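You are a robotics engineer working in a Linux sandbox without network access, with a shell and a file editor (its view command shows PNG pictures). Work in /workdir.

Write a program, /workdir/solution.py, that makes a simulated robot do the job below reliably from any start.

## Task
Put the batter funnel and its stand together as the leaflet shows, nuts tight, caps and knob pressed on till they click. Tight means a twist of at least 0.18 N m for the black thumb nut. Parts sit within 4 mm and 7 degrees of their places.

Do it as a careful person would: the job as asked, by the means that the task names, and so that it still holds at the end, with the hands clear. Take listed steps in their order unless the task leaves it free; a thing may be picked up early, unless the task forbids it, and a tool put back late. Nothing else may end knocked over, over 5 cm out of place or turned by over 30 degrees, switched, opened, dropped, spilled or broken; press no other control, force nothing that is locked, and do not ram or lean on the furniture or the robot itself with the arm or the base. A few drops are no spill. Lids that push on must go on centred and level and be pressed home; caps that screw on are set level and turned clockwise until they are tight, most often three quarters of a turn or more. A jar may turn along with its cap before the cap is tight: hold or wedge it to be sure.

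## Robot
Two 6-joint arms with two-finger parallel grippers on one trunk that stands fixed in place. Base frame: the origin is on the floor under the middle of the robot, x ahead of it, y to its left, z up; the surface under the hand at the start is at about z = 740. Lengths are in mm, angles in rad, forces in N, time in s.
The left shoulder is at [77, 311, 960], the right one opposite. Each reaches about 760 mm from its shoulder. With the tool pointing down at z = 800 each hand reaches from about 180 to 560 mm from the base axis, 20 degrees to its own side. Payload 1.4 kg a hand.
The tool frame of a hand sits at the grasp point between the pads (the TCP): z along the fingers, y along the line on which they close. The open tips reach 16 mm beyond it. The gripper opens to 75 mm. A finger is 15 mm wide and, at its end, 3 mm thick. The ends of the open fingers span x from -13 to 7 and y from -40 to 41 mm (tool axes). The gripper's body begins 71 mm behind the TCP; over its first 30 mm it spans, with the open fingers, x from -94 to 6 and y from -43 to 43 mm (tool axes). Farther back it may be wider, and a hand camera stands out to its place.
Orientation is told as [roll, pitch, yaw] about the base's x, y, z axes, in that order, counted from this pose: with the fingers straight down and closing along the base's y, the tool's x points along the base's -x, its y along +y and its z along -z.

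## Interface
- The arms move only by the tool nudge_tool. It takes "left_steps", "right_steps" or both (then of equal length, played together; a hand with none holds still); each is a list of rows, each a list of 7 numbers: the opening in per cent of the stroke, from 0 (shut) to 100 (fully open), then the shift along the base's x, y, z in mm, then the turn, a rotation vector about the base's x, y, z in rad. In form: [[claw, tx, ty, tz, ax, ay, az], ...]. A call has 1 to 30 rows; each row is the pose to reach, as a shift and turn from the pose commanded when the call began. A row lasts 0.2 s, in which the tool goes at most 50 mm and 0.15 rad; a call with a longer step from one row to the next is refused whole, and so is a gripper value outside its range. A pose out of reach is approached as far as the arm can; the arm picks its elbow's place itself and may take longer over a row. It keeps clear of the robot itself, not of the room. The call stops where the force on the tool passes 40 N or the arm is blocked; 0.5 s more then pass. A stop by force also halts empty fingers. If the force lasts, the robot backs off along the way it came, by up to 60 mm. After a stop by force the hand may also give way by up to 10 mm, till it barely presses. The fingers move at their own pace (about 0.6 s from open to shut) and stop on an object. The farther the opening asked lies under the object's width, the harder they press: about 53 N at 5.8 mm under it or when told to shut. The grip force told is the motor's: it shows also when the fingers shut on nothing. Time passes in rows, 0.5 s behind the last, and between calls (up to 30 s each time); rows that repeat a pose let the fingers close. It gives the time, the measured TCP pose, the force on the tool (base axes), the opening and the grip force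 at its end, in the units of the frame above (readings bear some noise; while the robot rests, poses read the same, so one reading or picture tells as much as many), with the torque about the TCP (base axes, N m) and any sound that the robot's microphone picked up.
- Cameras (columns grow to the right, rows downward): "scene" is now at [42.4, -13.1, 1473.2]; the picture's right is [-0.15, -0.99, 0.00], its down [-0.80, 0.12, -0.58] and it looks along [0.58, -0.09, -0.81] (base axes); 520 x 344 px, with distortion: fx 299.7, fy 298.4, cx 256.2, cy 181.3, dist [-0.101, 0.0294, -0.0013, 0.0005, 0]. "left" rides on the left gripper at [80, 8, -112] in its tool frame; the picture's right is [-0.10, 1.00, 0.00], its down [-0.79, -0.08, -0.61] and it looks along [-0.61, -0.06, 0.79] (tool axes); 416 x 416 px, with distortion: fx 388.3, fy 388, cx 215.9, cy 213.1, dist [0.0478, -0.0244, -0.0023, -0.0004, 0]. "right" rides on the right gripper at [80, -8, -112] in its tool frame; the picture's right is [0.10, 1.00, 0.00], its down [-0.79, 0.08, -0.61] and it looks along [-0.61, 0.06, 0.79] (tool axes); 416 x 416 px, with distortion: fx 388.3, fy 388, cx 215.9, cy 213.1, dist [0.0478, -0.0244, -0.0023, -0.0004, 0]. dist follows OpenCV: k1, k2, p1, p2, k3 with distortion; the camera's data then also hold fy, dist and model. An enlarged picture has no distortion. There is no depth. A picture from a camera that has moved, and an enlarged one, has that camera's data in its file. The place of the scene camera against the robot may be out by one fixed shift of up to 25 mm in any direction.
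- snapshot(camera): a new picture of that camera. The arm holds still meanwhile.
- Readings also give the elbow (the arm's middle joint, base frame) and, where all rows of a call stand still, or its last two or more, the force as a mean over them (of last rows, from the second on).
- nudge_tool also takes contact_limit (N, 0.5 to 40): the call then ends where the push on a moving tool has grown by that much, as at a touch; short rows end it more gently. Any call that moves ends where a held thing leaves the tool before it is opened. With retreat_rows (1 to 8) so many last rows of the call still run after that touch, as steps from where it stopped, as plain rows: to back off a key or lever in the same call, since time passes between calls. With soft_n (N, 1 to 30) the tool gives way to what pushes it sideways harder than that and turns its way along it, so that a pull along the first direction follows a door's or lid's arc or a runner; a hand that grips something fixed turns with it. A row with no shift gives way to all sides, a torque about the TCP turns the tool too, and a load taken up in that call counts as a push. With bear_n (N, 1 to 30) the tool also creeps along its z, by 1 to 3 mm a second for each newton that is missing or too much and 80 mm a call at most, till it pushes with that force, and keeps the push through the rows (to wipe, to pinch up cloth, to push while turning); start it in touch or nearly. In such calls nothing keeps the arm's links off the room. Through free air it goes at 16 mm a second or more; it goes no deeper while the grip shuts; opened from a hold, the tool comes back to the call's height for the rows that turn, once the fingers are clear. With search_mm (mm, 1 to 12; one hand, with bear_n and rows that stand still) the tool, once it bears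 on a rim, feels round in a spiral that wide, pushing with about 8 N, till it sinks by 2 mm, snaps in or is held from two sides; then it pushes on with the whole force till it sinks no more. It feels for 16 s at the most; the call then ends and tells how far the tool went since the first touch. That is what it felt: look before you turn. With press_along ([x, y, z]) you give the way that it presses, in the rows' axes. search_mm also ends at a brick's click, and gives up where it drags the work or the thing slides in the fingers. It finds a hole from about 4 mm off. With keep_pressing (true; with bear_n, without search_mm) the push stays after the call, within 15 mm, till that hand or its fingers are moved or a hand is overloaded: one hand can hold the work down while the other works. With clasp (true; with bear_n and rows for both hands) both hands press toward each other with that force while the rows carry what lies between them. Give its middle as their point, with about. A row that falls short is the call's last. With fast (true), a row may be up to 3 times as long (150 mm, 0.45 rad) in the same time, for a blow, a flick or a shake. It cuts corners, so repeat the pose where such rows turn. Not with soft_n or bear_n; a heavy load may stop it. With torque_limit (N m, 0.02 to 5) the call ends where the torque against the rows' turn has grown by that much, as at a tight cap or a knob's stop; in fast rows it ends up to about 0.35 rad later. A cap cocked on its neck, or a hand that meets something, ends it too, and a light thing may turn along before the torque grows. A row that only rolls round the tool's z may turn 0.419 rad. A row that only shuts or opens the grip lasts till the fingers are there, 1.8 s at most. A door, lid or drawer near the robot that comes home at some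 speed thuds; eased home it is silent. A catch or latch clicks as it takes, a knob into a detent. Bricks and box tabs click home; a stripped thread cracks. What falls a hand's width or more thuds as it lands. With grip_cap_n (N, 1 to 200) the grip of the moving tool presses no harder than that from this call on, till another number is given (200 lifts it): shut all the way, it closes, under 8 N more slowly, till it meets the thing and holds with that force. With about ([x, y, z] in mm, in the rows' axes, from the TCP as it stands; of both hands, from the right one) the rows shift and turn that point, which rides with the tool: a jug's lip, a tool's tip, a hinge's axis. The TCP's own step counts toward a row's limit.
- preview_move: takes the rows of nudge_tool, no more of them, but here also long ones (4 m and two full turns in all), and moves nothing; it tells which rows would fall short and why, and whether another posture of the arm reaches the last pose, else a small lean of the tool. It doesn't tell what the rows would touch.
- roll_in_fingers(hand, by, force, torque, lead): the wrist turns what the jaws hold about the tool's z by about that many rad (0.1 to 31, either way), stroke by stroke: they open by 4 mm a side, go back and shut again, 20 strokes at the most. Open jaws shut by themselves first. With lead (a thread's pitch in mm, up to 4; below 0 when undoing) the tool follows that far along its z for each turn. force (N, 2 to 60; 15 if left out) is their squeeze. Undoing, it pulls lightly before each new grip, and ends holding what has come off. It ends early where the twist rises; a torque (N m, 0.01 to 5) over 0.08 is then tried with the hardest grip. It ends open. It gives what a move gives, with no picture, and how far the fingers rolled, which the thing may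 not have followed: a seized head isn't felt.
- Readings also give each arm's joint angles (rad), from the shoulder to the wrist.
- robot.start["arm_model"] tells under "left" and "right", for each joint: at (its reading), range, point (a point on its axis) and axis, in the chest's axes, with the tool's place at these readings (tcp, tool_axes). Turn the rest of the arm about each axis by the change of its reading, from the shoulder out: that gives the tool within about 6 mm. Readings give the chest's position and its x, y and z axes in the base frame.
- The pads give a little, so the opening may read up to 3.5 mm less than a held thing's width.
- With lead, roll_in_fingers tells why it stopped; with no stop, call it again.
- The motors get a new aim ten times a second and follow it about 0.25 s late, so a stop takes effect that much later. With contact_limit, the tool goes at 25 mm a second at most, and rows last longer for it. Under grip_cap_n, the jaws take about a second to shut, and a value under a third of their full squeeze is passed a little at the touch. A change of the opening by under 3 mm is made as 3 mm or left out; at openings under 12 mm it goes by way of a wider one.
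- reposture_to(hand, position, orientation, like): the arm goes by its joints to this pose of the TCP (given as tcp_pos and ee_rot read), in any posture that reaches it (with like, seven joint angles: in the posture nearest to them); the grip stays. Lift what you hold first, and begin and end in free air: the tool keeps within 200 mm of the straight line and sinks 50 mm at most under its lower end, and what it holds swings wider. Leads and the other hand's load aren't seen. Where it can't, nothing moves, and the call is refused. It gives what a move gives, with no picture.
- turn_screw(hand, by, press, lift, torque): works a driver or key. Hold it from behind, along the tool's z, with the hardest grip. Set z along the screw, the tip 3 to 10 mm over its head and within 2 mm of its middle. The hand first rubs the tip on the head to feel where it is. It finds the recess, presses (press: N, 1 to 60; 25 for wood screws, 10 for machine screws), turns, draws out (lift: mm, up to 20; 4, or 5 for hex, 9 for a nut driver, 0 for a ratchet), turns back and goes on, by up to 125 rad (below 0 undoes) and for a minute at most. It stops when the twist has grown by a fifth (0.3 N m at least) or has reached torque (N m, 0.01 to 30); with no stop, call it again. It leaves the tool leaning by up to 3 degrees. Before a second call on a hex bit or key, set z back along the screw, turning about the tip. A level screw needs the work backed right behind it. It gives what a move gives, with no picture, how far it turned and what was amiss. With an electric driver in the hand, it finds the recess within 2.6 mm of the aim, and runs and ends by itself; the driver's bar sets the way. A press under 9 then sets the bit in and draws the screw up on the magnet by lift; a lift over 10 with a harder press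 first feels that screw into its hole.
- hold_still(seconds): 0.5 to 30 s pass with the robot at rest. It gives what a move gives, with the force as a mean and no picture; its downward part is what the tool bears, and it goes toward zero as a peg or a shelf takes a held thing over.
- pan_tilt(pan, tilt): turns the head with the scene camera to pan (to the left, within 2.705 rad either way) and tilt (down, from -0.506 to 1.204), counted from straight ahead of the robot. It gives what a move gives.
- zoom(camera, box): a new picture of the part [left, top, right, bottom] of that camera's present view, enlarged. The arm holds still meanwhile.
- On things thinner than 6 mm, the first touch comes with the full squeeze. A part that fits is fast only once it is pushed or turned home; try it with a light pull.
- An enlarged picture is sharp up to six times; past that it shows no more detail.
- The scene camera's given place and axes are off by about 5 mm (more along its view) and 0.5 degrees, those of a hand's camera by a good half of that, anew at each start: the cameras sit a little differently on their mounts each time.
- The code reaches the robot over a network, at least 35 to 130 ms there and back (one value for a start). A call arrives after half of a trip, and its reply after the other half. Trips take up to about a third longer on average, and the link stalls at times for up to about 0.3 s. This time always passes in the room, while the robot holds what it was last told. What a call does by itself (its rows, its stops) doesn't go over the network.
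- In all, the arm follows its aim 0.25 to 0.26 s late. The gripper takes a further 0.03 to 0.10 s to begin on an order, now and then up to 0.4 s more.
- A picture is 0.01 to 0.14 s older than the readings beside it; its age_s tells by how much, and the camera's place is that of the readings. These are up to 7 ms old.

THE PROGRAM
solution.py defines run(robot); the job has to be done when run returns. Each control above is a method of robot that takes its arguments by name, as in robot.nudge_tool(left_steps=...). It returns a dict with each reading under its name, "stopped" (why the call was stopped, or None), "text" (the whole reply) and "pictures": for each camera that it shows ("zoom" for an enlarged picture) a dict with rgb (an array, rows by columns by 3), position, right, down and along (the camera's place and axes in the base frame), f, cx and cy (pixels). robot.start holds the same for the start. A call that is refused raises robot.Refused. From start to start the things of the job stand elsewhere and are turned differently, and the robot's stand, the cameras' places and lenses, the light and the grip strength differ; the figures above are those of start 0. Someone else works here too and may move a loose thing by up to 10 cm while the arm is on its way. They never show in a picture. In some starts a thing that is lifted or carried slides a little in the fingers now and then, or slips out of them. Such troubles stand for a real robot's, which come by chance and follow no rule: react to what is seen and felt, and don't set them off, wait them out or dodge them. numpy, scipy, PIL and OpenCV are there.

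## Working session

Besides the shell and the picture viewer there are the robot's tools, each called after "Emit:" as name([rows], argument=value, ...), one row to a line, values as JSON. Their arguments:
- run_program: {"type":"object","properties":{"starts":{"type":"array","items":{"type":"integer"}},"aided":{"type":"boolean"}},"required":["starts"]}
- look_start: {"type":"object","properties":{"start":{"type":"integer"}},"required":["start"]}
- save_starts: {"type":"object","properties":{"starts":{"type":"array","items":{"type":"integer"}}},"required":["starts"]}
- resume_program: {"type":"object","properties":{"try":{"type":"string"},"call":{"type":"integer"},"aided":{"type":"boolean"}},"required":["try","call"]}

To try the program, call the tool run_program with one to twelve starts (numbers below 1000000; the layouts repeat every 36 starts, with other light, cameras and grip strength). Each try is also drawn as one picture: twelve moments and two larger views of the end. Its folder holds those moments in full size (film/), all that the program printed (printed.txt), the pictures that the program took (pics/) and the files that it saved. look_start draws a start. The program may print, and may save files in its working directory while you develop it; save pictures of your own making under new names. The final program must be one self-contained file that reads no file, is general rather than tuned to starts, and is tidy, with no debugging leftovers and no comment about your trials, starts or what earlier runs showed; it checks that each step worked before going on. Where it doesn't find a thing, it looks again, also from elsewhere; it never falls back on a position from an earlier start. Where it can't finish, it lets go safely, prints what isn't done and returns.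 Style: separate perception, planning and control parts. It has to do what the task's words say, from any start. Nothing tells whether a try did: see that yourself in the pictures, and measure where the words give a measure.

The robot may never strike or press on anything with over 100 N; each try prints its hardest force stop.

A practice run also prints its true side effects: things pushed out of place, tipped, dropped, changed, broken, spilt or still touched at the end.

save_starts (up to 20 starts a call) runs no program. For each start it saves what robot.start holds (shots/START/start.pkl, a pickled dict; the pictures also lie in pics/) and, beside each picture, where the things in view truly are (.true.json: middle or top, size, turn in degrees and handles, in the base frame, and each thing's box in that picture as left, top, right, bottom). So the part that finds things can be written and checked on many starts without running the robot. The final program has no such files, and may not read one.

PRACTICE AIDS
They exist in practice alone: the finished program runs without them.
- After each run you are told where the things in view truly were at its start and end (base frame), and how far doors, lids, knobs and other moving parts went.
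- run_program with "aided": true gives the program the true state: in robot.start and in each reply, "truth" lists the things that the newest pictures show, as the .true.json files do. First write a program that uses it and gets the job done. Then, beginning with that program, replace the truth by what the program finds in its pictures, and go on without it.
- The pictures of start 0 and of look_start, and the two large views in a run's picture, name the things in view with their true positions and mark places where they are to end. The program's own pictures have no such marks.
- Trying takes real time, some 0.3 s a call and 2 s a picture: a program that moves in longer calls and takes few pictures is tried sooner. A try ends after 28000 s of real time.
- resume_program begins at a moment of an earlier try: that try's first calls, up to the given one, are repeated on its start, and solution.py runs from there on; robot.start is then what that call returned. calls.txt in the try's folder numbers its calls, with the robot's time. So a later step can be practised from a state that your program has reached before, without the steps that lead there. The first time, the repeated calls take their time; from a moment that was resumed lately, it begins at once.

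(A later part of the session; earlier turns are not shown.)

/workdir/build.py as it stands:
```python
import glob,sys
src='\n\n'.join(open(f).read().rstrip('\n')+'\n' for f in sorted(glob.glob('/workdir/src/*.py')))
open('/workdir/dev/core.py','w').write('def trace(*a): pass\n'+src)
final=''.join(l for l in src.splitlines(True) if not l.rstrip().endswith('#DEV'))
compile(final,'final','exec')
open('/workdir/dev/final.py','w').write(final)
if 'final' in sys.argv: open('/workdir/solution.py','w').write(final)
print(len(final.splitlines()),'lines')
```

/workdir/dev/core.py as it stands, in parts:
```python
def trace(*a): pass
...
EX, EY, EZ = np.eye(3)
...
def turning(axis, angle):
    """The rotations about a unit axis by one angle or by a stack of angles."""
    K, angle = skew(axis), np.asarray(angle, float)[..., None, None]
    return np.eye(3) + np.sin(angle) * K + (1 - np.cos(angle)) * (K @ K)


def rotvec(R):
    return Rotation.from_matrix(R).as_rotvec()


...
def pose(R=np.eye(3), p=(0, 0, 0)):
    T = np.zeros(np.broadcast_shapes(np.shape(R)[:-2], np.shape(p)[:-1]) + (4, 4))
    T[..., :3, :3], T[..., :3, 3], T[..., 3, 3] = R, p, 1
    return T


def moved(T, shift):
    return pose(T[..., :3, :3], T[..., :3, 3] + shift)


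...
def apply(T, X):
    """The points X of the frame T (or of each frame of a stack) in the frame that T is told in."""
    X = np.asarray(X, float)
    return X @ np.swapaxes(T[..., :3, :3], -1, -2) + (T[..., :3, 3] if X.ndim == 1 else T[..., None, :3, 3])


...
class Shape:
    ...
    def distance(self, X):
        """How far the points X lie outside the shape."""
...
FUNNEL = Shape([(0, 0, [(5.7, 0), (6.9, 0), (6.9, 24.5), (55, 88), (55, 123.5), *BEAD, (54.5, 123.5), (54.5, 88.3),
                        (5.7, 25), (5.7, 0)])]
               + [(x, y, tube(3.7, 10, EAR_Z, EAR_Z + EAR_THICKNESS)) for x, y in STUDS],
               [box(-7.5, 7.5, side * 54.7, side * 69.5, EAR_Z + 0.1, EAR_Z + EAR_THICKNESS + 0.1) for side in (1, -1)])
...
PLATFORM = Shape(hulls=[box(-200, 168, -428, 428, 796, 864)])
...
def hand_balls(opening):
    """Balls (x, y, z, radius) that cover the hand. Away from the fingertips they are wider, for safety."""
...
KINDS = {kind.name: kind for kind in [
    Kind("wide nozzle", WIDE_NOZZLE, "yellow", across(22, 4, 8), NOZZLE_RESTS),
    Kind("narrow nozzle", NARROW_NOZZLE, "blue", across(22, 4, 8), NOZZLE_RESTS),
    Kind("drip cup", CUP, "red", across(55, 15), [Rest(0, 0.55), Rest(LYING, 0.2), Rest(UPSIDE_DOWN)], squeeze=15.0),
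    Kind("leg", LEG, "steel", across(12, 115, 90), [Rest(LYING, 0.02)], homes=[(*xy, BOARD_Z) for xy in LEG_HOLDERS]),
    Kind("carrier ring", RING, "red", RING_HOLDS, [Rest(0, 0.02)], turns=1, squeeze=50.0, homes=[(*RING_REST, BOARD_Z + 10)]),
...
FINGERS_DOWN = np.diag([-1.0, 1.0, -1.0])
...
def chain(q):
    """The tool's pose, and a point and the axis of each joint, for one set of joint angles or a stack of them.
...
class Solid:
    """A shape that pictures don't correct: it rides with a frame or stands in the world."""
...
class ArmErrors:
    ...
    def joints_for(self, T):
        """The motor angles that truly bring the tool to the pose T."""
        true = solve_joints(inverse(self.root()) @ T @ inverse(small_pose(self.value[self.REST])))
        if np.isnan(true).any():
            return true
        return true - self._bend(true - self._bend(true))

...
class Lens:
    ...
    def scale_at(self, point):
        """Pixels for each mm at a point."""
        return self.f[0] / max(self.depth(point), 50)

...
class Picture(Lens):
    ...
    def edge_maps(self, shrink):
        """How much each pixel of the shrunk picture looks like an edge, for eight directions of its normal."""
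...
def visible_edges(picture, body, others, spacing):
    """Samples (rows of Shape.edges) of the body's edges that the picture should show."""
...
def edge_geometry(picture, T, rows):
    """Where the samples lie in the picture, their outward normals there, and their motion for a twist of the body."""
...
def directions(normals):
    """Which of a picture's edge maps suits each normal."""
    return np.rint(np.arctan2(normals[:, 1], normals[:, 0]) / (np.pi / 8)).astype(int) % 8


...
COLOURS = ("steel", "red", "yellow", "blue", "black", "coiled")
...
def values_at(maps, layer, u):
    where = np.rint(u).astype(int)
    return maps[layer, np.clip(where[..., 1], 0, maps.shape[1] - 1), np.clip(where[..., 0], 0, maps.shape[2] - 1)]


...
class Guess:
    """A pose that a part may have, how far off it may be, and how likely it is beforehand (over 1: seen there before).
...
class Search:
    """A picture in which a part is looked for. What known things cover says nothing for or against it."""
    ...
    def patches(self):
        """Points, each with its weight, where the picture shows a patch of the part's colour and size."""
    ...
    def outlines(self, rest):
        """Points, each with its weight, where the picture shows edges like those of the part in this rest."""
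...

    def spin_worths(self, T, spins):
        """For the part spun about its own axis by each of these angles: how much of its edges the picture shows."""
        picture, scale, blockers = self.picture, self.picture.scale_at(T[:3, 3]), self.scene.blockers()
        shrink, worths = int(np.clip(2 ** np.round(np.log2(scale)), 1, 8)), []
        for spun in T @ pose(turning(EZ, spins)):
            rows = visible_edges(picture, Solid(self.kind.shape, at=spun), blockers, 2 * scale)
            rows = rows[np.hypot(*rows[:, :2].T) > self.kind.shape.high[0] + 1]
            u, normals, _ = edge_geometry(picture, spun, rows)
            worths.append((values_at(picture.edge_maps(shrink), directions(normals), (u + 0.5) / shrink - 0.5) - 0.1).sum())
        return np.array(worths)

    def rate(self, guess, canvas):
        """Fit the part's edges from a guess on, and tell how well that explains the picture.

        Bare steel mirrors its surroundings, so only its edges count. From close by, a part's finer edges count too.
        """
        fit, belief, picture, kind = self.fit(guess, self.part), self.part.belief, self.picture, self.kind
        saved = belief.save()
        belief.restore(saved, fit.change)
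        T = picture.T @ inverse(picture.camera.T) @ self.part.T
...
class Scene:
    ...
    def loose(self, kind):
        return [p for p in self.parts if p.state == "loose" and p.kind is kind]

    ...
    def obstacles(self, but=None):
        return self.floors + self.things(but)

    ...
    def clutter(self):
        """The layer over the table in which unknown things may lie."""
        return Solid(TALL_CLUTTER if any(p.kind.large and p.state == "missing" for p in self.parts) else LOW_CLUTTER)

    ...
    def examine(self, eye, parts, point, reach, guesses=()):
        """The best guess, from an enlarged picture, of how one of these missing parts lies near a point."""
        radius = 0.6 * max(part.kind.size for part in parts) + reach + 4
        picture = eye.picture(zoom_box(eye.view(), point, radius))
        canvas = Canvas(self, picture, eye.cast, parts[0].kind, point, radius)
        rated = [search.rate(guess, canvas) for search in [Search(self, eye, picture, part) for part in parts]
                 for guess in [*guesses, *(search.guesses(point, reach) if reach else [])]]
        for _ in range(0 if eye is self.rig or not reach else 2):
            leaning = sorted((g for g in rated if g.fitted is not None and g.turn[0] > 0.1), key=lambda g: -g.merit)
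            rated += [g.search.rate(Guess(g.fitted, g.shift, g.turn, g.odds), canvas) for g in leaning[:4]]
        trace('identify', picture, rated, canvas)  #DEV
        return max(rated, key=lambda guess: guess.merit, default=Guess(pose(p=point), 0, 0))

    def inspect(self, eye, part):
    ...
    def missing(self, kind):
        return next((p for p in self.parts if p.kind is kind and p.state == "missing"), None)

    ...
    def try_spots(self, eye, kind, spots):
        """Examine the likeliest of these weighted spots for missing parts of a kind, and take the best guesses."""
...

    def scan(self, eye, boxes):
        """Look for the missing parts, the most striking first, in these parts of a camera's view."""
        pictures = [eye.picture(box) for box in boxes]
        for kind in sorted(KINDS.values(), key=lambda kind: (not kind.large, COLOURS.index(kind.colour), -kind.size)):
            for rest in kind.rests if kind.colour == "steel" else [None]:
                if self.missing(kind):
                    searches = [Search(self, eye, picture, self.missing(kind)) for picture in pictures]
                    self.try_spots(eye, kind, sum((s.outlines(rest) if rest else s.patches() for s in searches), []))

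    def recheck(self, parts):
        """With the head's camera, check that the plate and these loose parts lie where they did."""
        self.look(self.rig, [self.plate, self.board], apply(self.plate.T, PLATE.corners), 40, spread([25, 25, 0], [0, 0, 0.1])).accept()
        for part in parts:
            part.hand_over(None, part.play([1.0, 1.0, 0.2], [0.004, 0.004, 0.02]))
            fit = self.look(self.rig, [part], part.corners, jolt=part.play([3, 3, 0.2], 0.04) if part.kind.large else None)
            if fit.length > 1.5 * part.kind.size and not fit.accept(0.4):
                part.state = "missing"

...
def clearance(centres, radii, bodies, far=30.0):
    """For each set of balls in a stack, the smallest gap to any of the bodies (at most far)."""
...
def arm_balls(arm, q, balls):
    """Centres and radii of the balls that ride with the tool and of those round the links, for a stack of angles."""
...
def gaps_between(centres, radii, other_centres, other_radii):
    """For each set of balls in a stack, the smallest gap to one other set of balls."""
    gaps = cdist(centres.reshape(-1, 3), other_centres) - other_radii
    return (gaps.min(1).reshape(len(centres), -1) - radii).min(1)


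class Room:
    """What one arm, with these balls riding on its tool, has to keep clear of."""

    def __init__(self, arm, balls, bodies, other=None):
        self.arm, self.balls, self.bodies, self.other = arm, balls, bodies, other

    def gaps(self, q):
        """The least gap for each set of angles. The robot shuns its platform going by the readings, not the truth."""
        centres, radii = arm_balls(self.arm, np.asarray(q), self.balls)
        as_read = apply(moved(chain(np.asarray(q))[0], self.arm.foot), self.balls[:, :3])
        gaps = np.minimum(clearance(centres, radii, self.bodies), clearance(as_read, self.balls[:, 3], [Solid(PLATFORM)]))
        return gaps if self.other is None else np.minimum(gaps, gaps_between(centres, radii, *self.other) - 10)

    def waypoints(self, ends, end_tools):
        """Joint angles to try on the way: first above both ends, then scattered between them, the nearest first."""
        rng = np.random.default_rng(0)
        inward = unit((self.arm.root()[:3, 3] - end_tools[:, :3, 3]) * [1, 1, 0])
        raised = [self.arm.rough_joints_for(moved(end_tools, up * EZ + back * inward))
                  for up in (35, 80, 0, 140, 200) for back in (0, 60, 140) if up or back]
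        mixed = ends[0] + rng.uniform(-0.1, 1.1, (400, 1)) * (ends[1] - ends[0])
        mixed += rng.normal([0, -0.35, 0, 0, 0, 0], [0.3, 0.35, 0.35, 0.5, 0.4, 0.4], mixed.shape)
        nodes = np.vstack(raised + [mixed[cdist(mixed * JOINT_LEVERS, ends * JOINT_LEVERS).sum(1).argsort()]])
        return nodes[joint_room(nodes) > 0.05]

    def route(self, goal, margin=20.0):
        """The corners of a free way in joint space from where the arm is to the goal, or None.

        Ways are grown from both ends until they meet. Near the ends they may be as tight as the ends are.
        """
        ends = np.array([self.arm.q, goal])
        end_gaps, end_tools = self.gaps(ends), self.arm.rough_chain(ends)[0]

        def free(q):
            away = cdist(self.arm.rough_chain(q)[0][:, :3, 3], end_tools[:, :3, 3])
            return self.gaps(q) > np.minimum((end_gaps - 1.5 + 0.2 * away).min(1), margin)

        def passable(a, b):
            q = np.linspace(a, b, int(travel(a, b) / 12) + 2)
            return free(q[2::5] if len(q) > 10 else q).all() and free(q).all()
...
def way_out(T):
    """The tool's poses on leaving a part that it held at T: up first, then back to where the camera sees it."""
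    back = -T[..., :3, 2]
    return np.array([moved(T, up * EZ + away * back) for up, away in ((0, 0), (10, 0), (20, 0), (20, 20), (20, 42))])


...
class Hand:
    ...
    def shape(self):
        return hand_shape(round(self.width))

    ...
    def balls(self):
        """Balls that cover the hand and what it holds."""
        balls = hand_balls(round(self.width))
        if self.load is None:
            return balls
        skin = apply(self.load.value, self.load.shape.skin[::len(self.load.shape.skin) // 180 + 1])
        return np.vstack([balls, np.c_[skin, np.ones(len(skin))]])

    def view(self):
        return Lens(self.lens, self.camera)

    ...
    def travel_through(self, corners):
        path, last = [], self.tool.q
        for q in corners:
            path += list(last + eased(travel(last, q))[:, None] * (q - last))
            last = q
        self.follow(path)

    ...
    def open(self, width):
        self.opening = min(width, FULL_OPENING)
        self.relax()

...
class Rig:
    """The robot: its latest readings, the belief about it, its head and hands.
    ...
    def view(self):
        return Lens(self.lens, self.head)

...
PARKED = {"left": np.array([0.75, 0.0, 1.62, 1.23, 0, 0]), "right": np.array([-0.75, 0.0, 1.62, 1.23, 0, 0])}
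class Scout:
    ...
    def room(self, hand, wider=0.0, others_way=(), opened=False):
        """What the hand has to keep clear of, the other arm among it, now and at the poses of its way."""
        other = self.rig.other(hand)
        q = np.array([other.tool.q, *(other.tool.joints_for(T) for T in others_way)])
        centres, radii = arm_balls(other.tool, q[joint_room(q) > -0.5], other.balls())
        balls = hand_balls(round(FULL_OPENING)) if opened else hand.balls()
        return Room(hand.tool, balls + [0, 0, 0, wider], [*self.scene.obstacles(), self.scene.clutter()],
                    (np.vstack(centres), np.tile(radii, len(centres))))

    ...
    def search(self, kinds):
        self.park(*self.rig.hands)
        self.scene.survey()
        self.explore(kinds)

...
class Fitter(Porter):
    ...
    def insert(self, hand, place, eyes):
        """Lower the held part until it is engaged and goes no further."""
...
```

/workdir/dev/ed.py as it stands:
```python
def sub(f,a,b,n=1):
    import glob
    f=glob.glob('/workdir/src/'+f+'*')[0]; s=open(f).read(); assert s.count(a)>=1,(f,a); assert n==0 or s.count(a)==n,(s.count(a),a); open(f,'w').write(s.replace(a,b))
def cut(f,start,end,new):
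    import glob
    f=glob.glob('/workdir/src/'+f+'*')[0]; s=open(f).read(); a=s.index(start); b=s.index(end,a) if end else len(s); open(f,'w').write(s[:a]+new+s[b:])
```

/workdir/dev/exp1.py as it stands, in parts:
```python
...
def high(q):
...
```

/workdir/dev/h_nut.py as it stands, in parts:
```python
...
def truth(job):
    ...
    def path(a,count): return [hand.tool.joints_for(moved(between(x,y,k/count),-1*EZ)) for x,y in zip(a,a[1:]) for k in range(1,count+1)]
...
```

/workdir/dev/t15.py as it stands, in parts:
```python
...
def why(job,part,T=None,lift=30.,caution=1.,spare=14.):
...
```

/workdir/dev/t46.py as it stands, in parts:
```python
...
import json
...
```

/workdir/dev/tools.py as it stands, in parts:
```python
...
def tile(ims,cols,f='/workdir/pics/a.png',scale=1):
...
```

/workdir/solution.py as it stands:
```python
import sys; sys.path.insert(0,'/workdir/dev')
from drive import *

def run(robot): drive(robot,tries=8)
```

```bash
cd /workdir/dev && python3 - <<'E'
from ed import *
cut('f_','    def spin_worths','    def rate(self','''    def respun(self, guess):
        """The guess with the part spun about its axis to where its ears show, if that is plainly elsewhere."""
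        picture, scale, blockers = self.picture, self.picture.scale_at(guess.fitted[:3, 3]), self.scene.blockers()
        shrink, worths = int(np.clip(2 ** np.round(np.log2(scale)), 1, 8)), []
        poses = guess.fitted @ pose(turning(EZ, np.arange(0, 2 * np.pi / self.kind.turns, 0.04)))
        for T in poses:
            rows = visible_edges(picture, Solid(self.kind.shape, at=T), blockers, 2 * scale)
            u, normals, _ = edge_geometry(picture, T, rows[np.hypot(*rows[:, :2].T) > self.kind.shape.high[0] + 1])
            worths.append((values_at(picture.edge_maps(shrink), directions(normals), (u + 0.5) / shrink - 0.5) - 0.1).sum())
        trace('respun', worths[0], max(worths), np.argmax(worths), np.median(worths))  #DEV
        if max(worths) < max(worths[0], 0) + 12:
            return None
        return Guess(poses[np.argmax(worths)], guess.shift, (*guess.turn[:2], 0.04), guess.odds)

''')
sub('g_','''        trace('identify', picture, rated, canvas)  #DEV
        return max(rated, key=lambda guess: guess.merit, default=Guess(pose(p=point), 0, 0))
''','''        best = max(rated, key=lambda guess: guess.merit, default=Guess(pose(p=point), 0, 0))
        respun = parts[0].kind.shape is FUNNEL and best.merit > 0.4 and best.search.respun(best)
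        if respun and best.search.rate(respun, canvas).merit > best.merit - 0.05:
            best = respun
            rated = [respun]  #DEV
        trace('identify', picture, rated, canvas)  #DEV
        return best
''')
cut('g_','    def scan(self','    def recheck','''    def scan(self, eye, boxes):
        """Look for the missing parts, the most striking first, in these parts of a camera's view.

        Steel parts that have fallen over come last, as other parts' edges can feign them.
        """
        pictures = [eye.picture(box) for box in boxes]
        kinds = sorted(KINDS.values(), key=lambda kind: (not kind.large, COLOURS.index(kind.colour), -kind.size))
        wanted = [(kind, rest) for kind in kinds for rest in (kind.rests if kind.colour == "steel" else [None])]
        for kind, rest in sorted(wanted, key=lambda pair: bool(pair[1] and pair[1].tilt)):
            if self.missing(kind):
                searches = [Search(self, eye, picture, self.missing(kind)) for picture in pictures]
                self.try_spots(eye, kind, sum((s.outlines(rest) if rest else s.patches() for s in searches), []))

''')
cut('h_','class Room:','    def waypoints','''class Room:
    """What one arm, with these balls riding on its tool, has to keep clear of, and the clutter that it should."""

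    def __init__(self, arm, balls, bodies, other=None, clutter=()):
        self.arm, self.balls, self.bodies, self.other, self.clutter = arm, balls, bodies, other, clutter

    def gaps_by_sort(self, q):
        """For each set of angles, the least gap to known things and that to the clutter.

        The robot shuns its platform going by the readings, not the truth.
        """
        centres, radii = arm_balls(self.arm, np.asarray(q), self.balls)
        as_read = apply(moved(chain(np.asarray(q))[0], self.arm.foot), self.balls[:, :3])
        gaps = np.minimum(clearance(centres, radii, self.bodies), clearance(as_read, self.balls[:, 3], [Solid(PLATFORM)]))
        if self.other is not None:
            gaps = np.minimum(gaps, gaps_between(centres, radii, *self.other) - 10)
        return np.c_[gaps, clearance(centres, radii, self.clutter)]

    def gaps(self, q):
        return self.gaps_by_sort(q).min(1)

''')
sub('h_','end_gaps, end_tools = self.gaps(ends),','end_gaps, end_tools = self.gaps_by_sort(ends),')
sub('h_','return self.gaps(q) > np.minimum((end_gaps - 1.5 + 0.2 * away).min(1), margin)','return (self.gaps_by_sort(q) > np.minimum((end_gaps - 1.5 + 0.2 * away[..., None]).min(1), margin)).all(1)')
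sub('j_','''[*self.scene.obstacles(), self.scene.clutter()],
                    (np.vstack(centres), np.tile(radii, len(centres))))''','''self.scene.obstacles(),
                    (np.vstack(centres), np.tile(radii, len(centres))), [self.scene.clutter()])''')
E
python3 ../build.py; grep -n "Room(" ../src/*.py; cd ..; awk '/===== funnel/{f=1} f' runs/048_start21/log.txt | grep -v -E "steer|CHECK| no " | head -40 | cut -c1-150; python3 - <<'E'
E
```

```text
3009 lines
../src/h_planning.py:199:        self.room = Room(arm, np.vstack([hand_balls(round(grips.opening)), shut[shut[:, 2] > 0]]), bodies)
../src/j_job.py:21:        return Room(hand.tool, balls + [0, 0, 0, wider], self.scene.obstacles(),
../src/j_job.py:422:            room = Room(hand.tool, hand_balls(0), self.scene.obstacles(part))
[925 924s] ===== funnel
[926 924s] look 380 head 0.94 s0.4 PLATE:0.94/367/0.1 BOARD:0.98/46/0.0
[927 924s] look 381 head 0.84 s1.4 funnel:0.84/248/0.5
[928 924s] look 382 head 0.85 s0.1 valve rod:0.85/13/0.1
[929 924s] look 383 head 0.99 s0.5 bridge:0.99/245/0.3
[929 924s] plan funnel right 6.93 50.0 14.0 1.0 True [  68.7 -309.8  815.5] 0.0
[931 928s] ident 384 r funnel OK [  67.9 -311.2  815.1] [nel 0 e0.74 c1.00 g0.33 m0.7662]
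[937 933s] look 385 r 0.74 s2.4 funnel:0.74/237/1.6
[941 937s] grip 3.4 56.2
[943 939s] look 386 r 0.78 s4.7 funnel:0.78/179/6.7
[945 943s] STOPPED stopped in row 8 (right hand): the held thing left the tool; the commanded pose is now the measured one
[945 947s] TROUBLE funnel stopped in row 8 (right hand): the held thing left the tool; the commanded pose is now the measured one
[949 951s] look 387 head 0.91 s0.3 PLATE:0.92/486/0.0 BOARD:0.88/147/0.0
[950 951s] jolt 0.23 0.76
[950 951s] look 388 head 0.76 s4.0 valve rod:0.76/213/8.4
[951 951s] look 389 head 0.97 s0.3 bridge:0.97/358/0.4
[953 955s] look 390 head 0.91 s0.3 PLATE:0.93/486/0.0 BOARD:0.88/146/0.0
[954 955s] look 391 head 0.76 s0.3 valve rod:0.76/204/0.3
[955 955s] look 392 head 0.76 s0.3 spring:0.76/79/0.0
[956 955s] look 393 head 0.98 s0.1 bridge:0.98/359/0.0
[957 955s] look 394 head 0.88 s0.5 thumb nut:0.88/93/0.0
[958 955s] look 395 head 0.82 s0.2 thumb nut:0.82/160/0.0
[959 955s] look 396 head 0.92 s0.3 knob:0.92/50/0.0
[995 1030s] ident 410 r funnel OK [  42.3 -172.6  788.5] [nel 62 e0.71 c0.34 g0.69 m0.6777] [nel 63 e0.40 c0.29 g0.50 m0.3835]
[998 1044s] ident 411 r funnel OK [  43.8 -174.3  790.4] [nel 62 e0.59 c0.27 g0.99 m0.6098]
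[999 1044s] look 412 head 0.94 s0.2 PLATE:0.93/486/0.0 BOARD:1.00/126/0.0
[1000 1044s] look 413 head 0.65 s2.6 funnel:0.65/252/2.3
[1001 1044s] look 414 head 0.94 s0.1 valve rod:0.94/160/0.1
[1002 1044s] look 415 head 0.97 s0.2 bridge:0.97/324/0.1
[1003 1044s] look 416 head 0.94 s0.2 PLATE:0.93/486/0.0 BOARD:1.00/126/0.0
[1004 1044s] look 417 head 0.67 s1.3 funnel:0.67/255/0.1
[1005 1044s] look 418 head 0.93 s0.0 valve rod:0.93/160/0.0
[1006 1044s] look 419 head 0.99 s0.1 bridge:0.99/323/0.2
[1008 1048s] ident 420 r funnel OK [  42.9 -171.2  790.2] [nel 62 e0.60 c0.34 g0.98 m0.6263]
[1009 1048s] look 421 head 0.94 s0.2 PLATE:0.93/486/0.0 BOARD:1.00/126/0.0
[1010 1048s] look 422 head 0.69 s1.7 funnel:0.69/260/1.3
[1011 1048s] look 423 head 0.94 s0.0 valve rod:0.94/158/0.0
[1012 1048s] look 424 head 0.98 s0.1 bridge:0.98/328/0.1
[1013 1048s] look 425 head 0.94 s0.2 PLATE:0.93/486/0.0 BOARD:1.00/127/0.0
[1014 1048s] look 426 head 0.70 s0.6 funnel:0.70/255/0.1
```

```bash
cd /workdir && grep -v -E "steer|CHECK| no " runs/048_start29/log.txt | sed -n '/MISSING/,/===== narrow/p' | grep -v " head " | head -70 | cut -c1-150
```

```text
[111 187s] MISSING []
[114 199s] ident 71 r wide nozzle OK [-198.6 -302.7  751. ] [zle 109 e0.80 c0.92 g3.29 m6693] [zle 91 e0.51 c0.84 g2.56 m4141]
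[116 203s] ident 72 r wide nozzle OK [-196.9 -302.5  750.3] [zle 109 e0.81 c0.93 g3.52 m6893] [zle 91 e0.50 c0.80 g2.64 m4015]
[119 213s] ident 73 l cap OK [-196.6  170.5  746.8] [cap 179 e0.72 c0.88 g3.06 m4432] [cap 0 e0.86 c0.89 g3.23 m4046]
[183 261s] ident 112 l thumb nut OK [-163.9  141.9  752.7] [nut 90 e0.68 c0.69 g1.45 m4166] [nut 90 e0.69 c0.51 g1.56 m3608]
[184 261s] plan rescue thumb nut left 32.0 10.0 [-163.8  141.7  752.7]
[186 268s] TROUBLE thumb nut it isn't where it was seen
[268 344s] ident 161 r thumb nut no
[319 448s] ident 181 r thumb nut OK [  73.7 -438.5  752.9] [nut 90 e0.65 c0.56 g2.31 m5719] [nut 89 e0.67 c0.47 g1.83 m4217]
[320 448s] ===== wide nozzle
[331 462s] ident 192 r wide nozzle OK [-197.9 -300.1  750.3] [zle 110 e0.81 c0.93 g3.45 m6912] [zle 91 e0.51 c0.88 g2.80 m4376]
[394 476s] plan wide nozzle right 33.43 10.0 14.0 1.0 False [-197.8 -300.3  750.4] 110.0
[396 532s] ident 240 r wide nozzle OK [-198.1 -300.1  750.3] [zle 109 e0.85 c0.92 g3.32 m6980] [zle 90 e0.61 c0.83 g2.53 m4345]
[398 535s] TEXT right hand out of reach, approached as far as the arm can: row 1 (row 1: the arm would meet the robot's body; short by 17.0 mm and 0.0
[399 536s] TEXT right hand out of reach, approached as far as the arm can: row 1 (row 1: the arm would meet the robot's body; short by 26.0 mm and 0.0
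[400 537s] TEXT right hand out of reach, approached as far as the arm can: row 1 (row 1: the arm would meet the robot's body; short by 27.0 mm and 0.0
[401 538s] TEXT right hand out of reach, approached as far as the arm can: row 1 (row 1: the arm would meet the robot's body; short by 26.0 mm and 0.0
[402 538s] TEXT right hand out of reach, approached as far as the arm can: row 1 (row 1: the arm would meet the robot's body; short by 26.0 mm and 0.0
[403 539s] TEXT right hand out of reach, approached as far as the arm can: row 1 (row 1: the arm would meet the robot's body; short by 26.0 mm and 0.0
[404 540s] look 241 r 0.00 s0.0 wide nozzle:0.00/0/0.0
[405 540s] TEXT right hand out of reach, approached as far as the arm can: row 1 (row 1: the arm would meet the robot's body; short by 26.0 mm and 0.0
[406 541s] TEXT right hand out of reach, approached as far as the arm can: row 1 (row 1: the arm would meet the robot's body; short by 26.0 mm and 0.0
[407 542s] TEXT right hand out of reach, approached as far as the arm can: row 1 (row 1: the arm would meet the robot's body; short by 26.0 mm and 0.0
[408 542s] TEXT right hand out of reach, approached as far as the arm can: row 1 (row 1: the arm would meet the robot's body; short by 26.0 mm and 0.0
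[409 543s] TEXT right hand out of reach, approached as far as the arm can: row 1 (row 1: the arm would meet the robot's body; short by 26.0 mm and 0.0
[410 544s] TEXT right hand out of reach, approached as far as the arm can: row 1 (row 1: the arm would meet the robot's body; short by 5.0 mm and 0.0 
[411 544s] TEXT right hand out of reach, approached as far as the arm can: row 1 (row 1: the arm would meet the robot's body; short by 25.0 mm and 0.1
[412 545s] TEXT right hand out of reach, approached as far as the arm can: row 1 (row 1: the arm would meet the robot's body; short by 30.0 mm and 0.0
[414 549s] TROUBLE wide nozzle the fingers don't get round it
[423 549s] plan wide nozzle right 33.46 11.0 14.0 1.0 False [-198.1 -300.1  750.3] 109.0
[426 555s] ident 251 r wide nozzle OK [-197.5 -300.1  750.4] [zle 109 e0.80 c0.92 g3.41 m7016] [zle 91 e0.47 c0.88 g2.75 m4345]
[427 555s] TEXT right hand out of reach, approached as far as the arm can: row 7 (row 7: the arm would meet the robot's body; short by 2.0 mm and 0.05
[428 559s] TEXT right hand out of reach, approached as far as the arm can: row 1 (row 1: the arm would meet the robot's body; short by 17.0 mm and 0.0
[429 559s] TEXT right hand out of reach, approached as far as the arm can: row 1 (row 1: the arm would meet the robot's body; short by 28.0 mm and 0.0
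[430 560s] TEXT right hand out of reach, approached as far as the arm can: row 1 (row 1: the arm would meet the robot's body; short by 28.0 mm and 0.0
[431 561s] TEXT right hand out of reach, approached as far as the arm can: row 1 (row 1: the arm would meet the robot's body; short by 28.0 mm and 0.0
[432 562s] TEXT right hand out of reach, approached as far as the arm can: row 1 (row 1: the arm would meet the robot's body; short by 27.0 mm and 0.0
[433 562s] TEXT right hand out of reach, approached as far as the arm can: row 1 (row 1: the arm would meet the robot's body; short by 28.0 mm and 0.0
[434 563s] look 252 r 0.00 s0.0 wide nozzle:0.00/0/0.0
[435 563s] TEXT right hand out of reach, approached as far as the arm can: row 1 (row 1: the arm would meet the robot's body; short by 28.0 mm and 0.0
[436 564s] TEXT right hand out of reach, approached as far as the arm can: row 1 (row 1: the arm would meet the robot's body; short by 28.0 mm and 0.0
[437 565s] TEXT right hand out of reach, approached as far as the arm can: row 1 (row 1: the arm would meet the robot's body; short by 28.0 mm and 0.0
[438 566s] TEXT right hand out of reach, approached as far as the arm can: row 1 (row 1: the arm would meet the robot's body; short by 28.0 mm and 0.0
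[439 566s] TEXT right hand out of reach, approached as far as the arm can: row 1 (row 1: the arm would meet the robot's body; short by 28.0 mm and 0.0
[440 567s] TEXT right hand out of reach, approached as far as the arm can: row 1 (row 1: the arm would meet the robot's body; short by 5.0 mm and 0.0 
[441 568s] TEXT right hand out of reach, approached as far as the arm can: row 1 (row 1: the arm would meet the robot's body; short by 26.0 mm and 0.1
[442 569s] TEXT right hand out of reach, approached as far as the arm can: row 1 (row 1: the arm would meet the robot's body; short by 32.0 mm and 0.0
[444 572s] TROUBLE wide nozzle the fingers don't get round it
[453 572s] plan wide nozzle right 33.13 11.0 14.0 1.0 False [-197.6 -300.1  750.4] 109.0
[456 578s] ident 262 r wide nozzle OK [-197.6 -300.7  750.7] [zle 109 e0.80 c0.92 g3.42 m6947] [zle 89 e0.50 c0.83 g2.70 m4090]
[457 578s] TEXT right hand out of reach, approached as far as the arm can: row 7 (row 7: the arm would meet the robot's body; short by 2.0 mm and 0.05
[458 581s] TEXT right hand out of reach, approached as far as the arm can: row 1 (row 1: the arm would meet the robot's body; short by 19.0 mm and 0.0
[459 582s] TEXT right hand out of reach, approached as far as the arm can: row 1 (row 1: the arm would meet the robot's body; short by 27.0 mm and 0.0
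[460 582s] TEXT right hand out of reach, approached as far as the arm can: row 1 (row 1: the arm would meet the robot's body; short by 27.0 mm and 0.0
[461 583s] TEXT right hand out of reach, approached as far as the arm can: row 1 (row 1: the arm would meet the robot's body; short by 28.0 mm and 0.0
[462 584s] TEXT right hand out of reach, approached as far as the arm can: row 1 (row 1: the arm would meet the robot's body; short by 28.0 mm and 0.0
[463 585s] TEXT right hand out of reach, approached as far as the arm can: row 1 (row 1: the arm would meet the robot's body; short by 27.0 mm and 0.0
[464 585s] look 263 r 0.00 s0.0 wide nozzle:0.00/0/0.0
[465 585s] TEXT right hand out of reach, approached as far as the arm can: row 1 (row 1: the arm would meet the robot's body; short by 27.0 mm and 0.0
[466 586s] TEXT right hand out of reach, approached as far as the arm can: row 1 (row 1: the arm would meet the robot's body; short by 28.0 mm and 0.0
[467 587s] TEXT right hand out of reach, approached as far as the arm can: row 1 (row 1: the arm would meet the robot's body; short by 27.0 mm and 0.0
[468 588s] TEXT right hand out of reach, approached as far as the arm can: row 1 (row 1: the arm would meet the robot's body; short by 27.0 mm and 0.0
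[469 588s] TEXT right hand out of reach, approached as far as the arm can: row 1 (row 1: the arm would meet the robot's body; short by 28.0 mm and 0.0
[470 589s] TEXT right hand out of reach, approached as far as the arm can: row 1 (row 1: the arm would meet the robot's body; short by 5.0 mm and 0.0 
[471 590s] TEXT right hand out of reach, approached as far as the arm can: row 1 (row 1: the arm would meet the robot's body; short by 25.0 mm and 0.1
[472 591s] TEXT right hand out of reach, approached as far as the arm can: row 1 (row 1: the arm would meet the robot's body; short by 32.0 mm and 0.0
[474 594s] TROUBLE wide nozzle the fingers don't get round it
[483 594s] plan wide nozzle right 33.11 11.0 14.0 1.0 False [-197.6 -300.6  750.6] 109.0
[486 600s] ident 273 r wide nozzle OK [-197.4 -300.5  750.6] [zle 109 e0.81 c0.92 g3.41 m6951] [zle 90 e0.49 c0.87 g2.78 m4407]
[487 600s] TEXT right hand out of reach, approached as far as the arm can: row 7 (row 7: the arm would meet the robot's body; short by 2.0 mm and 0.05
```

```bash
cd /workdir && cat src/c_kinematics.py | head -60; grep -l "robot's body" runs/*/log.txt | tr '\n' ' '
```

```text
# ======================================================================================
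# Model of an arm: yaw, shoulder, elbow, wrist pitch, wrist lean, roll
# ======================================================================================

SHOULDER_OUT, UPPER_ARM, FOREARM, WRIST_DROP = 20.0, 264.0, (245.0, 60.0), 74.0
WRIST_TO_TCP = np.array([-44.0, 0.0, -166.3])
FINGERS_DOWN = np.diag([-1.0, 1.0, -1.0])
JOINT_LOW = np.array([-2.0, -1.535, 0.42, -1.535, -1.535, -2.059])
JOINT_HIGH = np.array([2.0, 2.059, 3.054, 1.535, 1.535, 2.059])
JOINT_STIFFNESS = np.array([80.0, 80.0, 80.0, 10.0, 10.0, 10.0])


def chain(q):
    """The tool's pose, and a point and the axis of each joint, for one set of joint angles or a stack of them.

    They are told about the point where the yaw axis is at the shoulder's height.
    """
    yaw = turning(EZ, q[..., 0])
    upper = yaw @ turning(EY, q[..., 1])
    lower = upper @ turning(EY, q[..., 2])
    pitched = lower @ turning(EY, q[..., 3] - np.pi)
    hand = pitched @ turning(EX, q[..., 4]) @ turning(EZ, q[..., 5])
    shoulder = SHOULDER_OUT * yaw[..., 0]
    elbow = shoulder + UPPER_ARM * upper[..., 2]
    wrist = elbow + FOREARM[0] * lower[..., 2] - FOREARM[1] * lower[..., 0]
    knuckle = wrist - WRIST_DROP * pitched[..., 2]
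    points = np.stack([0 * shoulder, shoulder, elbow, wrist, knuckle, knuckle], -2)
    axes = np.stack([yaw[..., 2], yaw[..., 1], yaw[..., 1], yaw[..., 1], pitched[..., 0], hand[..., 2]], -2)
    return pose(hand @ FINGERS_DOWN, knuckle + hand @ WRIST_TO_TCP), points, axes


def solve_joints(T, clip=False):
    """The joint angles for one tool pose or a stack of them; unless clipped, not a number where out of reach."""
    hand = T[..., :3, :3] @ FINGERS_DOWN
    knuckle = T[..., :3, 3] - hand @ WRIST_TO_TCP
    yaw = np.arctan2(knuckle[..., 1], knuckle[..., 0])
    c, s = np.cos(yaw)[..., None], np.sin(yaw)[..., None]
    out, across = c * hand[..., 0, :] + s * hand[..., 1, :], c * hand[..., 1, :] - s * hand[..., 0, :]
    pitch = np.arctan2(out[..., 2], hand[..., 2, 2])
    r = np.hypot(knuckle[..., 0], knuckle[..., 1]) + WRIST_DROP * np.sin(pitch) - SHOULDER_OUT
    z = knuckle[..., 2] + WRIST_DROP * np.cos(pitch)
    forearm = np.hypot(*FOREARM)
    cosine = (r * r + z * z - UPPER_ARM ** 2 - forearm ** 2) / (2 * UPPER_ARM * forearm)
    bend = np.arccos(np.where(np.abs(cosine) <= 1, cosine, np.sign(cosine) if clip else np.nan))
    shoulder = np.arctan2(r, z) - np.arctan2(forearm * np.sin(bend), UPPER_ARM + forearm * np.cos(bend))
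    elbow = bend + np.arctan2(FOREARM[1], FOREARM[0])
    return np.stack([yaw, shoulder, elbow, pitch + np.pi - shoulder - elbow,
                     -np.arcsin(np.clip(across[..., 2], -1, 1)), np.arctan2(across[..., 0], across[..., 1])], -1)


def travel(a, b):
    """The length of the tool's way between two sets of joint angles at its fastest, 1 rad counting as 335 mm."""
    T = chain(np.linspace(a, b, 7))[0]
    turns = np.arccos(np.clip(((T[1:, :3, :3] * T[:-1, :3, :3]).sum((1, 2)) - 1) / 2, -1, 1))
    return 6 * max(np.linalg.norm(np.diff(T[:, :3, 3], axis=0), axis=1).max(), 335 * turns.max())


def joint_room(q):
    """How far the nearest joint is from its limit; below zero where the pose can't be had."""
    return np.nan_to_num(np.minimum(q - JOINT_LOW, JOINT_HIGH - q).min(-1), nan=-1.0)
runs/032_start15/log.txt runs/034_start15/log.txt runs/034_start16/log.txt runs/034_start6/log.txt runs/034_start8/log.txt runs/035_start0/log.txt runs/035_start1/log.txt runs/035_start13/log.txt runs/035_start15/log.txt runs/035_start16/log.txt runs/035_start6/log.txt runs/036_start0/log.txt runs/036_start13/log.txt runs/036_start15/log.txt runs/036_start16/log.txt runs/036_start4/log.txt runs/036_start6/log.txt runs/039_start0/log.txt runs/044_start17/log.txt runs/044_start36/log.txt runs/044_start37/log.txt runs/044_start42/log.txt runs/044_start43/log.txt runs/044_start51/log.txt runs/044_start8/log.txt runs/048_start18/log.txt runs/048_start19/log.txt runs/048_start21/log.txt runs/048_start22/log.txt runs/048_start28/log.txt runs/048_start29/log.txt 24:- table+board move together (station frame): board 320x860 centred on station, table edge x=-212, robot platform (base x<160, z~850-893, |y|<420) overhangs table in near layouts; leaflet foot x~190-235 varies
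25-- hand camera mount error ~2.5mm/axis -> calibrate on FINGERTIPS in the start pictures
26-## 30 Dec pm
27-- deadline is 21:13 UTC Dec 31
--
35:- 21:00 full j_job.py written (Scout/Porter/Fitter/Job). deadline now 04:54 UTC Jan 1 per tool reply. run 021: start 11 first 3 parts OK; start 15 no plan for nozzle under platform
36-- 022: cap press ended "blocked" (lag >~100 mm at a call's END; mid-call only over ~250 mm) and recovery lifted cap+leg+ring off. => press = up/hold/down stroke in ONE call, never lift after a snap. bear_n keeps pushing after the call and slides sideways
37-## 30 Dec night
38-- 027_start11 (resume 026@679): funnel..knob all fitted. Nut grip was too deep (fingertips beside the bridge, 3-step arcs) -> caps popped off ("pop"). Knob clicked only at 3rd fingertip try; true home mid z=965. Real time ~2.3x sim late in the job
--
--
49:- 048 (starts 18-29, stub): only 23 done. board dragged in 18,20,24; funnel troubles 19,21,22,25,27,28; 26 prepare failed; 29 wide nozzle by platform
```

```bash
cd /workdir/dev && cat > t47.py <<'E'
from t46 import *
job=off('048_start29/ck/0414_t.pkl'); sc=job.scene; STATE['job']=job
part=sc.loose(KINDS['wide nozzle'])[0]; hand=job.rig.hands[1]
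print(part.tried[-1], part.T)
tool=part.T@part.tried[-1]
for T in way_out(tool):
    q=hand.tool.joints_for(T); R=moved(chain(q[None])[0],hand.tool.foot)[0]
    b=hand_balls(36); X=apply(R,b[:,:3]); d=PLATFORM.distance(X)-b[:,3]
    print(q,R[:3,3],'gap',d.min().round(1),b[d.argmin()],X[d.argmin()])
print(R)
q=hand.tool.joints_for(tool); print(chain(q[None])[1]+hand.tool.foot)
print(hand.tool.value)
why(job,part)
E
python3 t47.py
```

```text
[[ -0.5   -0.     0.87 -12.  ]
 [  0.    -1.    -0.     0.  ]
 [  0.87  -0.     0.5   -0.62]
 [  0.     0.     0.     1.  ]] [[   0.33   -0.     -0.94 -187.46]
 [   0.     -1.      0.   -300.18]
 [  -0.94   -0.     -0.33  754.01]
 [   0.      0.      0.      1.  ]]
[ 0.09  0.26  2.6   0.42  0.02 -0.12] [ 194.97 -279.06  763.82] gap 3.7 [  86.    0. -119.   26.] [ 126.52 -277.69  893.7 ]
[ 0.09  0.22  2.59  0.47  0.02 -0.12] [ 195.11 -279.06  773.96] gap 13.8 [  86.    0. -119.   26.] [ 126.62 -277.69  903.82]
[ 0.09  0.17  2.58  0.53  0.02 -0.12] [ 195.23 -279.06  784.1 ] gap 19.2 [  4.53 -20.47   4.     2.47] [ 189.65 -299.37  780.7 ]
[ 0.09  0.1   2.54  0.64  0.02 -0.11] [ 199.11 -279.11  804.  ] gap 21.6 [  5.38 -19.62  14.5    1.62] [ 191.25 -298.48  790.32]
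[ 0.09  0.04  2.49  0.75  0.02 -0.11] [ 203.3  -279.18  825.87] gap 25.8 [  5.38 -19.62  14.5    1.62] [ 195.45 -298.55  812.19]
[[  -0.99    0.03   -0.14  203.3 ]
 [   0.03    1.      0.01 -279.18]
 [   0.14    0.     -0.99  825.87]
 [   0.      0.      0.      1.  ]]
[[[  59.9  -300.    960.  ]
  [  79.82 -298.17  960.  ]
  [ 148.05 -291.88 1214.95]
  [ 272.04 -280.46  995.59]
  [ 261.81 -281.41  922.3 ]
  [ 261.81 -281.41  922.3 ]]]
[ 1.74 -0.86 -0.57 -0.   -0.   -0.   -0.01 -0.    0.01  0.05 -0.    0.03  0.   -0.    0.    0.01  0.01  0.   -0.   -0.   -0.    0.   -0.    0.  ]
wide nozzle [-198.07 -300.14  750.28] base [ 175.94 -284.56  751.64] tilt 109.0
  left down 6912 joints 878 floors 0 all 0 pitches []
  right down 6912 joints 2926 floors 45 all 18 pitches [-130, -120]
```

```bash
cd /workdir && cat > solution.py <<'E'
import sys; sys.path.insert(0,'/workdir/dev')
from core import *
import pickle
def run(robot):
    rig=Rig(robot); hand=rig.hands[1]
    rig.hands[0].travel_through([PARKED['left']])
    hand.travel_through([np.array([0.1,0.1,1.7,1.2,0,0])])
    start=moved(chain(hand.aim)[0],hand.foot); out=[]
    def preview(poses):
        rows=[[50.0,*(T[:3,3]-start[:3,3]),*rotvec(T[:3,:3]@start[:3,:3].T)] for T in poses]
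        return robot.preview_move(right_steps=np.array(rows).tolist())['text']
    for lean in (0.14,0.0,0.35):
      R=turning(EY,lean)@FINGERS_DOWN
      for y in (-420,-380,-340,-300,-260,-220,-180,-140,-80):
        for x in (195,215):
            poses=[pose(R,[x,y,z]) for z in (900,850,820,800,790,780,770,760,750)]
            try: t=preview(poses)
            except robot.Refused as e: t=str(e)
            print(lean,x,y,t.replace('\n',' | ')[:900]); out.append((poses,t))
    pickle.dump(out,open('previews.pkl','wb'))
E
```

```text
(no output)
```

Emit:
run_program(starts=[29])

```text
start 29: the program ran to its end; ended at 7 s after 56 calls; force stops 0; side effects: none; picture: runs/050_start29/film.png
truly, at the start (base frame, mm): stand leg middle [510.0, 347.0, 828.0], turned -90.0 degrees; stand leg middle [510.0, 289.0, 828.0], turned -90.0 degrees; drip cup middle [534.0, 178.0, 763.0], turned -174.0 degrees; narrow nozzle middle [450.0, -140.0, 763.0], turned 179.0 degrees; wide nozzle middle [191.0, -281.0, 749.0], turned 131.0 degrees; carrier ring middle [363.0, 330.0, 785.0], turned -90.0 degrees; steel batter funnel middle [478.0, -387.0, 815.0], turned -153.0 degrees; valve rod middle [500.0, -135.0, 832.0], turned -90.0 degrees; valve spring middle [244.0, -84.0, 765.0], turned -10.0 degrees; valve bridge middle [340.0, -290.0, 765.0], turned -90.0 degrees; leg cap middle [234.0, 255.0, 759.0], turned 18.0 degrees; leg cap middle [192.0, 190.0, 747.0], turned 58.0 degrees; black thumb nut middle [278.0, -260.0, 759.0], turned -59.0 degrees; black thumb nut middle [243.0, -338.0, 759.0], turned 175.0 degrees; valve knob middle [333.0, -162.0, 763.0], turned 1.0 degrees; enamel foot plate middle [372.0, 20.0, 771.0], turned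 -90.0 degrees
truly, at the end (base frame, mm): stand leg middle [510.0, 405.0, 828.0], turned -90.0 degrees; stand leg middle [510.0, 347.0, 828.0], turned -90.0 degrees; stand leg middle [510.0, 289.0, 828.0], turned -90.0 degrees; drip cup middle [534.0, 178.0, 763.0], turned -174.0 degrees; narrow nozzle middle [450.0, -140.0, 763.0], turned 179.0 degrees; wide nozzle middle [191.0, -281.0, 749.0], turned 131.0 degrees; carrier ring middle [363.0, 330.0, 785.0], turned -90.0 degrees; steel batter funnel middle [478.0, -387.0, 815.0], turned -153.0 degrees; valve rod middle [500.0, -135.0, 832.0], turned -90.0 degrees; valve spring middle [244.0, -84.0, 765.0], turned -10.0 degrees; valve bridge middle [340.0, -290.0, 765.0], turned -90.0 degrees; leg cap middle [234.0, 255.0, 759.0], turned 18.0 degrees; leg cap middle [192.0, 190.0, 747.0], turned 58.0 degrees; leg cap middle [544.0, 398.0, 759.0], turned 18.0 degrees; black thumb nut middle [278.0, -260.0, 759.0], turned -59.0 degrees; black thumb nut middle [243.0, -338.0, 759.0], turned 175.0 degrees
es the last pose from here; it does with the tool turned by [-0.192, 0.192, 0.0] rad about the base axes)
0.0 215 -220 right hand would fall short: row 9 (row 9: the arm would meet the robot's body; short by 6.0 mm and 0.0 rad; no clear posture reaches the last pose from here; it does with the tool turned by [-0.192, 0.192, 0.0] rad about the base axes)
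0.0 195 -180 right hand would fall short: row 9 (row 9: the arm would meet the robot's body; short by 6.0 mm and 0.0 rad; no clear posture reaches the last pose from here; it does with the tool turned by [-0.192, 0.192, 0.0] rad about the base axes)
0.0 215 -180 right hand would fall short: row 9 (row 9: the arm would meet the robot's body; short by 6.0 mm and 0.0 rad; no clear posture reaches the last pose from here; it does with the tool turned by [-0.192, 0.192, 0.0] rad about the base axes)
0.0 195 -140 right hand would fall short: row 9 (row 9: the arm would meet the robot's body; short by 6.0 mm and 0.0 rad; no clear posture reaches the last pose from here; it does with the tool turned by [-0.192, 0.192, 0.0] rad about the base axes)
0.0 215 -140 right hand would fall short: row 9 (row 9: the arm would meet the robot's body; short by 6.0 mm and 0.0 rad; no clear posture reaches the last pose from here; it does with the tool turned by [-0.192, 0.192, 0.0] rad about the base axes)
0.0 195 -80 right hand would fall short: row 9 (row 9: the arm would meet the robot's body; short by 6.0 mm and 0.0 rad; no clear posture reaches the last pose from here; it does with the tool turned by [-0.192, 0.192, 0.0] rad about the base axes)
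0.0 215 -80 right hand would fall short: row 9 (row 9: the arm would meet the robot's body; short by 6.0 mm and 0.0 rad; no clear posture reaches the last pose from here; it does with the tool turned by [-0.192, 0.192, 0.0] rad about the base axes)
0.35 195 -420 every row is in reach
0.35 215 -420 every row is in reach
0.35 195 -380 every row is in reach
0.35 215 -380 every row is in reach
0.35 195 -340 every row is in reach
0.35 215 -340 every row is in reach
0.35 195 -300 every row is in reach
0.35 215 -300 every row is in reach
0.35 195 -260 every row is in reach
0.35 215 -260 every row is in reach
0.35 195 -220 every row is in reach
0.35 215 -220 every row is in reach
0.35 195 -180 every row is in reach
0.35 215 -180 every row is in reach
0.35 195 -140 every row is in reach
0.35 215 -140 every row is in reach
0.35 195 -80 every row is in reach
0.35 215 -80 every row is in reach
```

```bash
cd /workdir && sed -E 's/; no clear.*//; s/the arm would meet the robot.s body; //g; s/right hand would fall short//' runs/050_start29/printed.txt | cut -c1-150 | head -36
```

```text
0.14 195 -420 every row is in reach
0.14 215 -420 every row is in reach
0.14 195 -380 every row is in reach
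0.14 215 -380 every row is in reach
0.14 195 -340 every row is in reach
0.14 215 -340 every row is in reach
0.14 195 -300 : row 2, 3, 4, 5, 6, 7, 8, 9 (row 2: short by 46.0 mm and 0.0 rad; another posture of the arm reaches the last pose)
0.14 215 -300 every row is in reach
0.14 195 -260 : row 2, 3, 4, 5, 6, 7, 8, 9 (row 2: short by 32.0 mm and 0.0 rad; another posture of the arm reaches the last pose)
0.14 215 -260 every row is in reach
0.14 195 -220 every row is in reach
0.14 215 -220 every row is in reach
0.14 195 -180 every row is in reach
0.14 215 -180 every row is in reach
0.14 195 -140 every row is in reach
0.14 215 -140 every row is in reach
0.14 195 -80 every row is in reach
0.14 215 -80 every row is in reach
0.0 195 -420 : row 9 (row 9: short by 6.0 mm and 0.0 rad
0.0 215 -420 : row 9 (row 9: short by 6.0 mm and 0.0 rad
0.0 195 -380 : row 9 (row 9: short by 6.0 mm and 0.0 rad
0.0 215 -380 : row 9 (row 9: short by 6.0 mm and 0.0 rad
0.0 195 -340 : row 2, 3, 4, 5, 6, 7, 8, 9 (row 2: short by 44.0 mm and 0.0 rad
0.0 215 -340 : row 9 (row 9: short by 6.0 mm and 0.0 rad
0.0 195 -300 : row 1, 2, 3, 4, 5, 6, 7, 8, 9 (row 1: short by 17.0 mm and 0.017 rad
0.0 215 -300 : row 2, 3, 4, 5, 6, 7, 8, 9 (row 2: short by 47.0 mm and 0.0 rad
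0.0 195 -260 : row 1, 2, 3, 4, 5, 6, 7, 8, 9 (row 1: short by 8.0 mm and 0.017 rad
0.0 215 -260 : row 2, 3, 4, 5, 6, 7, 8, 9 (row 2: short by 24.0 mm and 0.0 rad
0.0 195 -220 : row 8, 9 (row 8: short by 4.0 mm and 0.0 rad
0.0 215 -220 : row 9 (row 9: short by 6.0 mm and 0.0 rad
0.0 195 -180 : row 9 (row 9: short by 6.0 mm and 0.0 rad
0.0 215 -180 : row 9 (row 9: short by 6.0 mm and 0.0 rad
0.0 195 -140 : row 9 (row 9: short by 6.0 mm and 0.0 rad
0.0 215 -140 : row 9 (row 9: short by 6.0 mm and 0.0 rad
0.0 195 -80 : row 9 (row 9: short by 6.0 mm and 0.0 rad
0.0 215 -80 : row 9 (row 9: short by 6.0 mm and 0.0 rad
```

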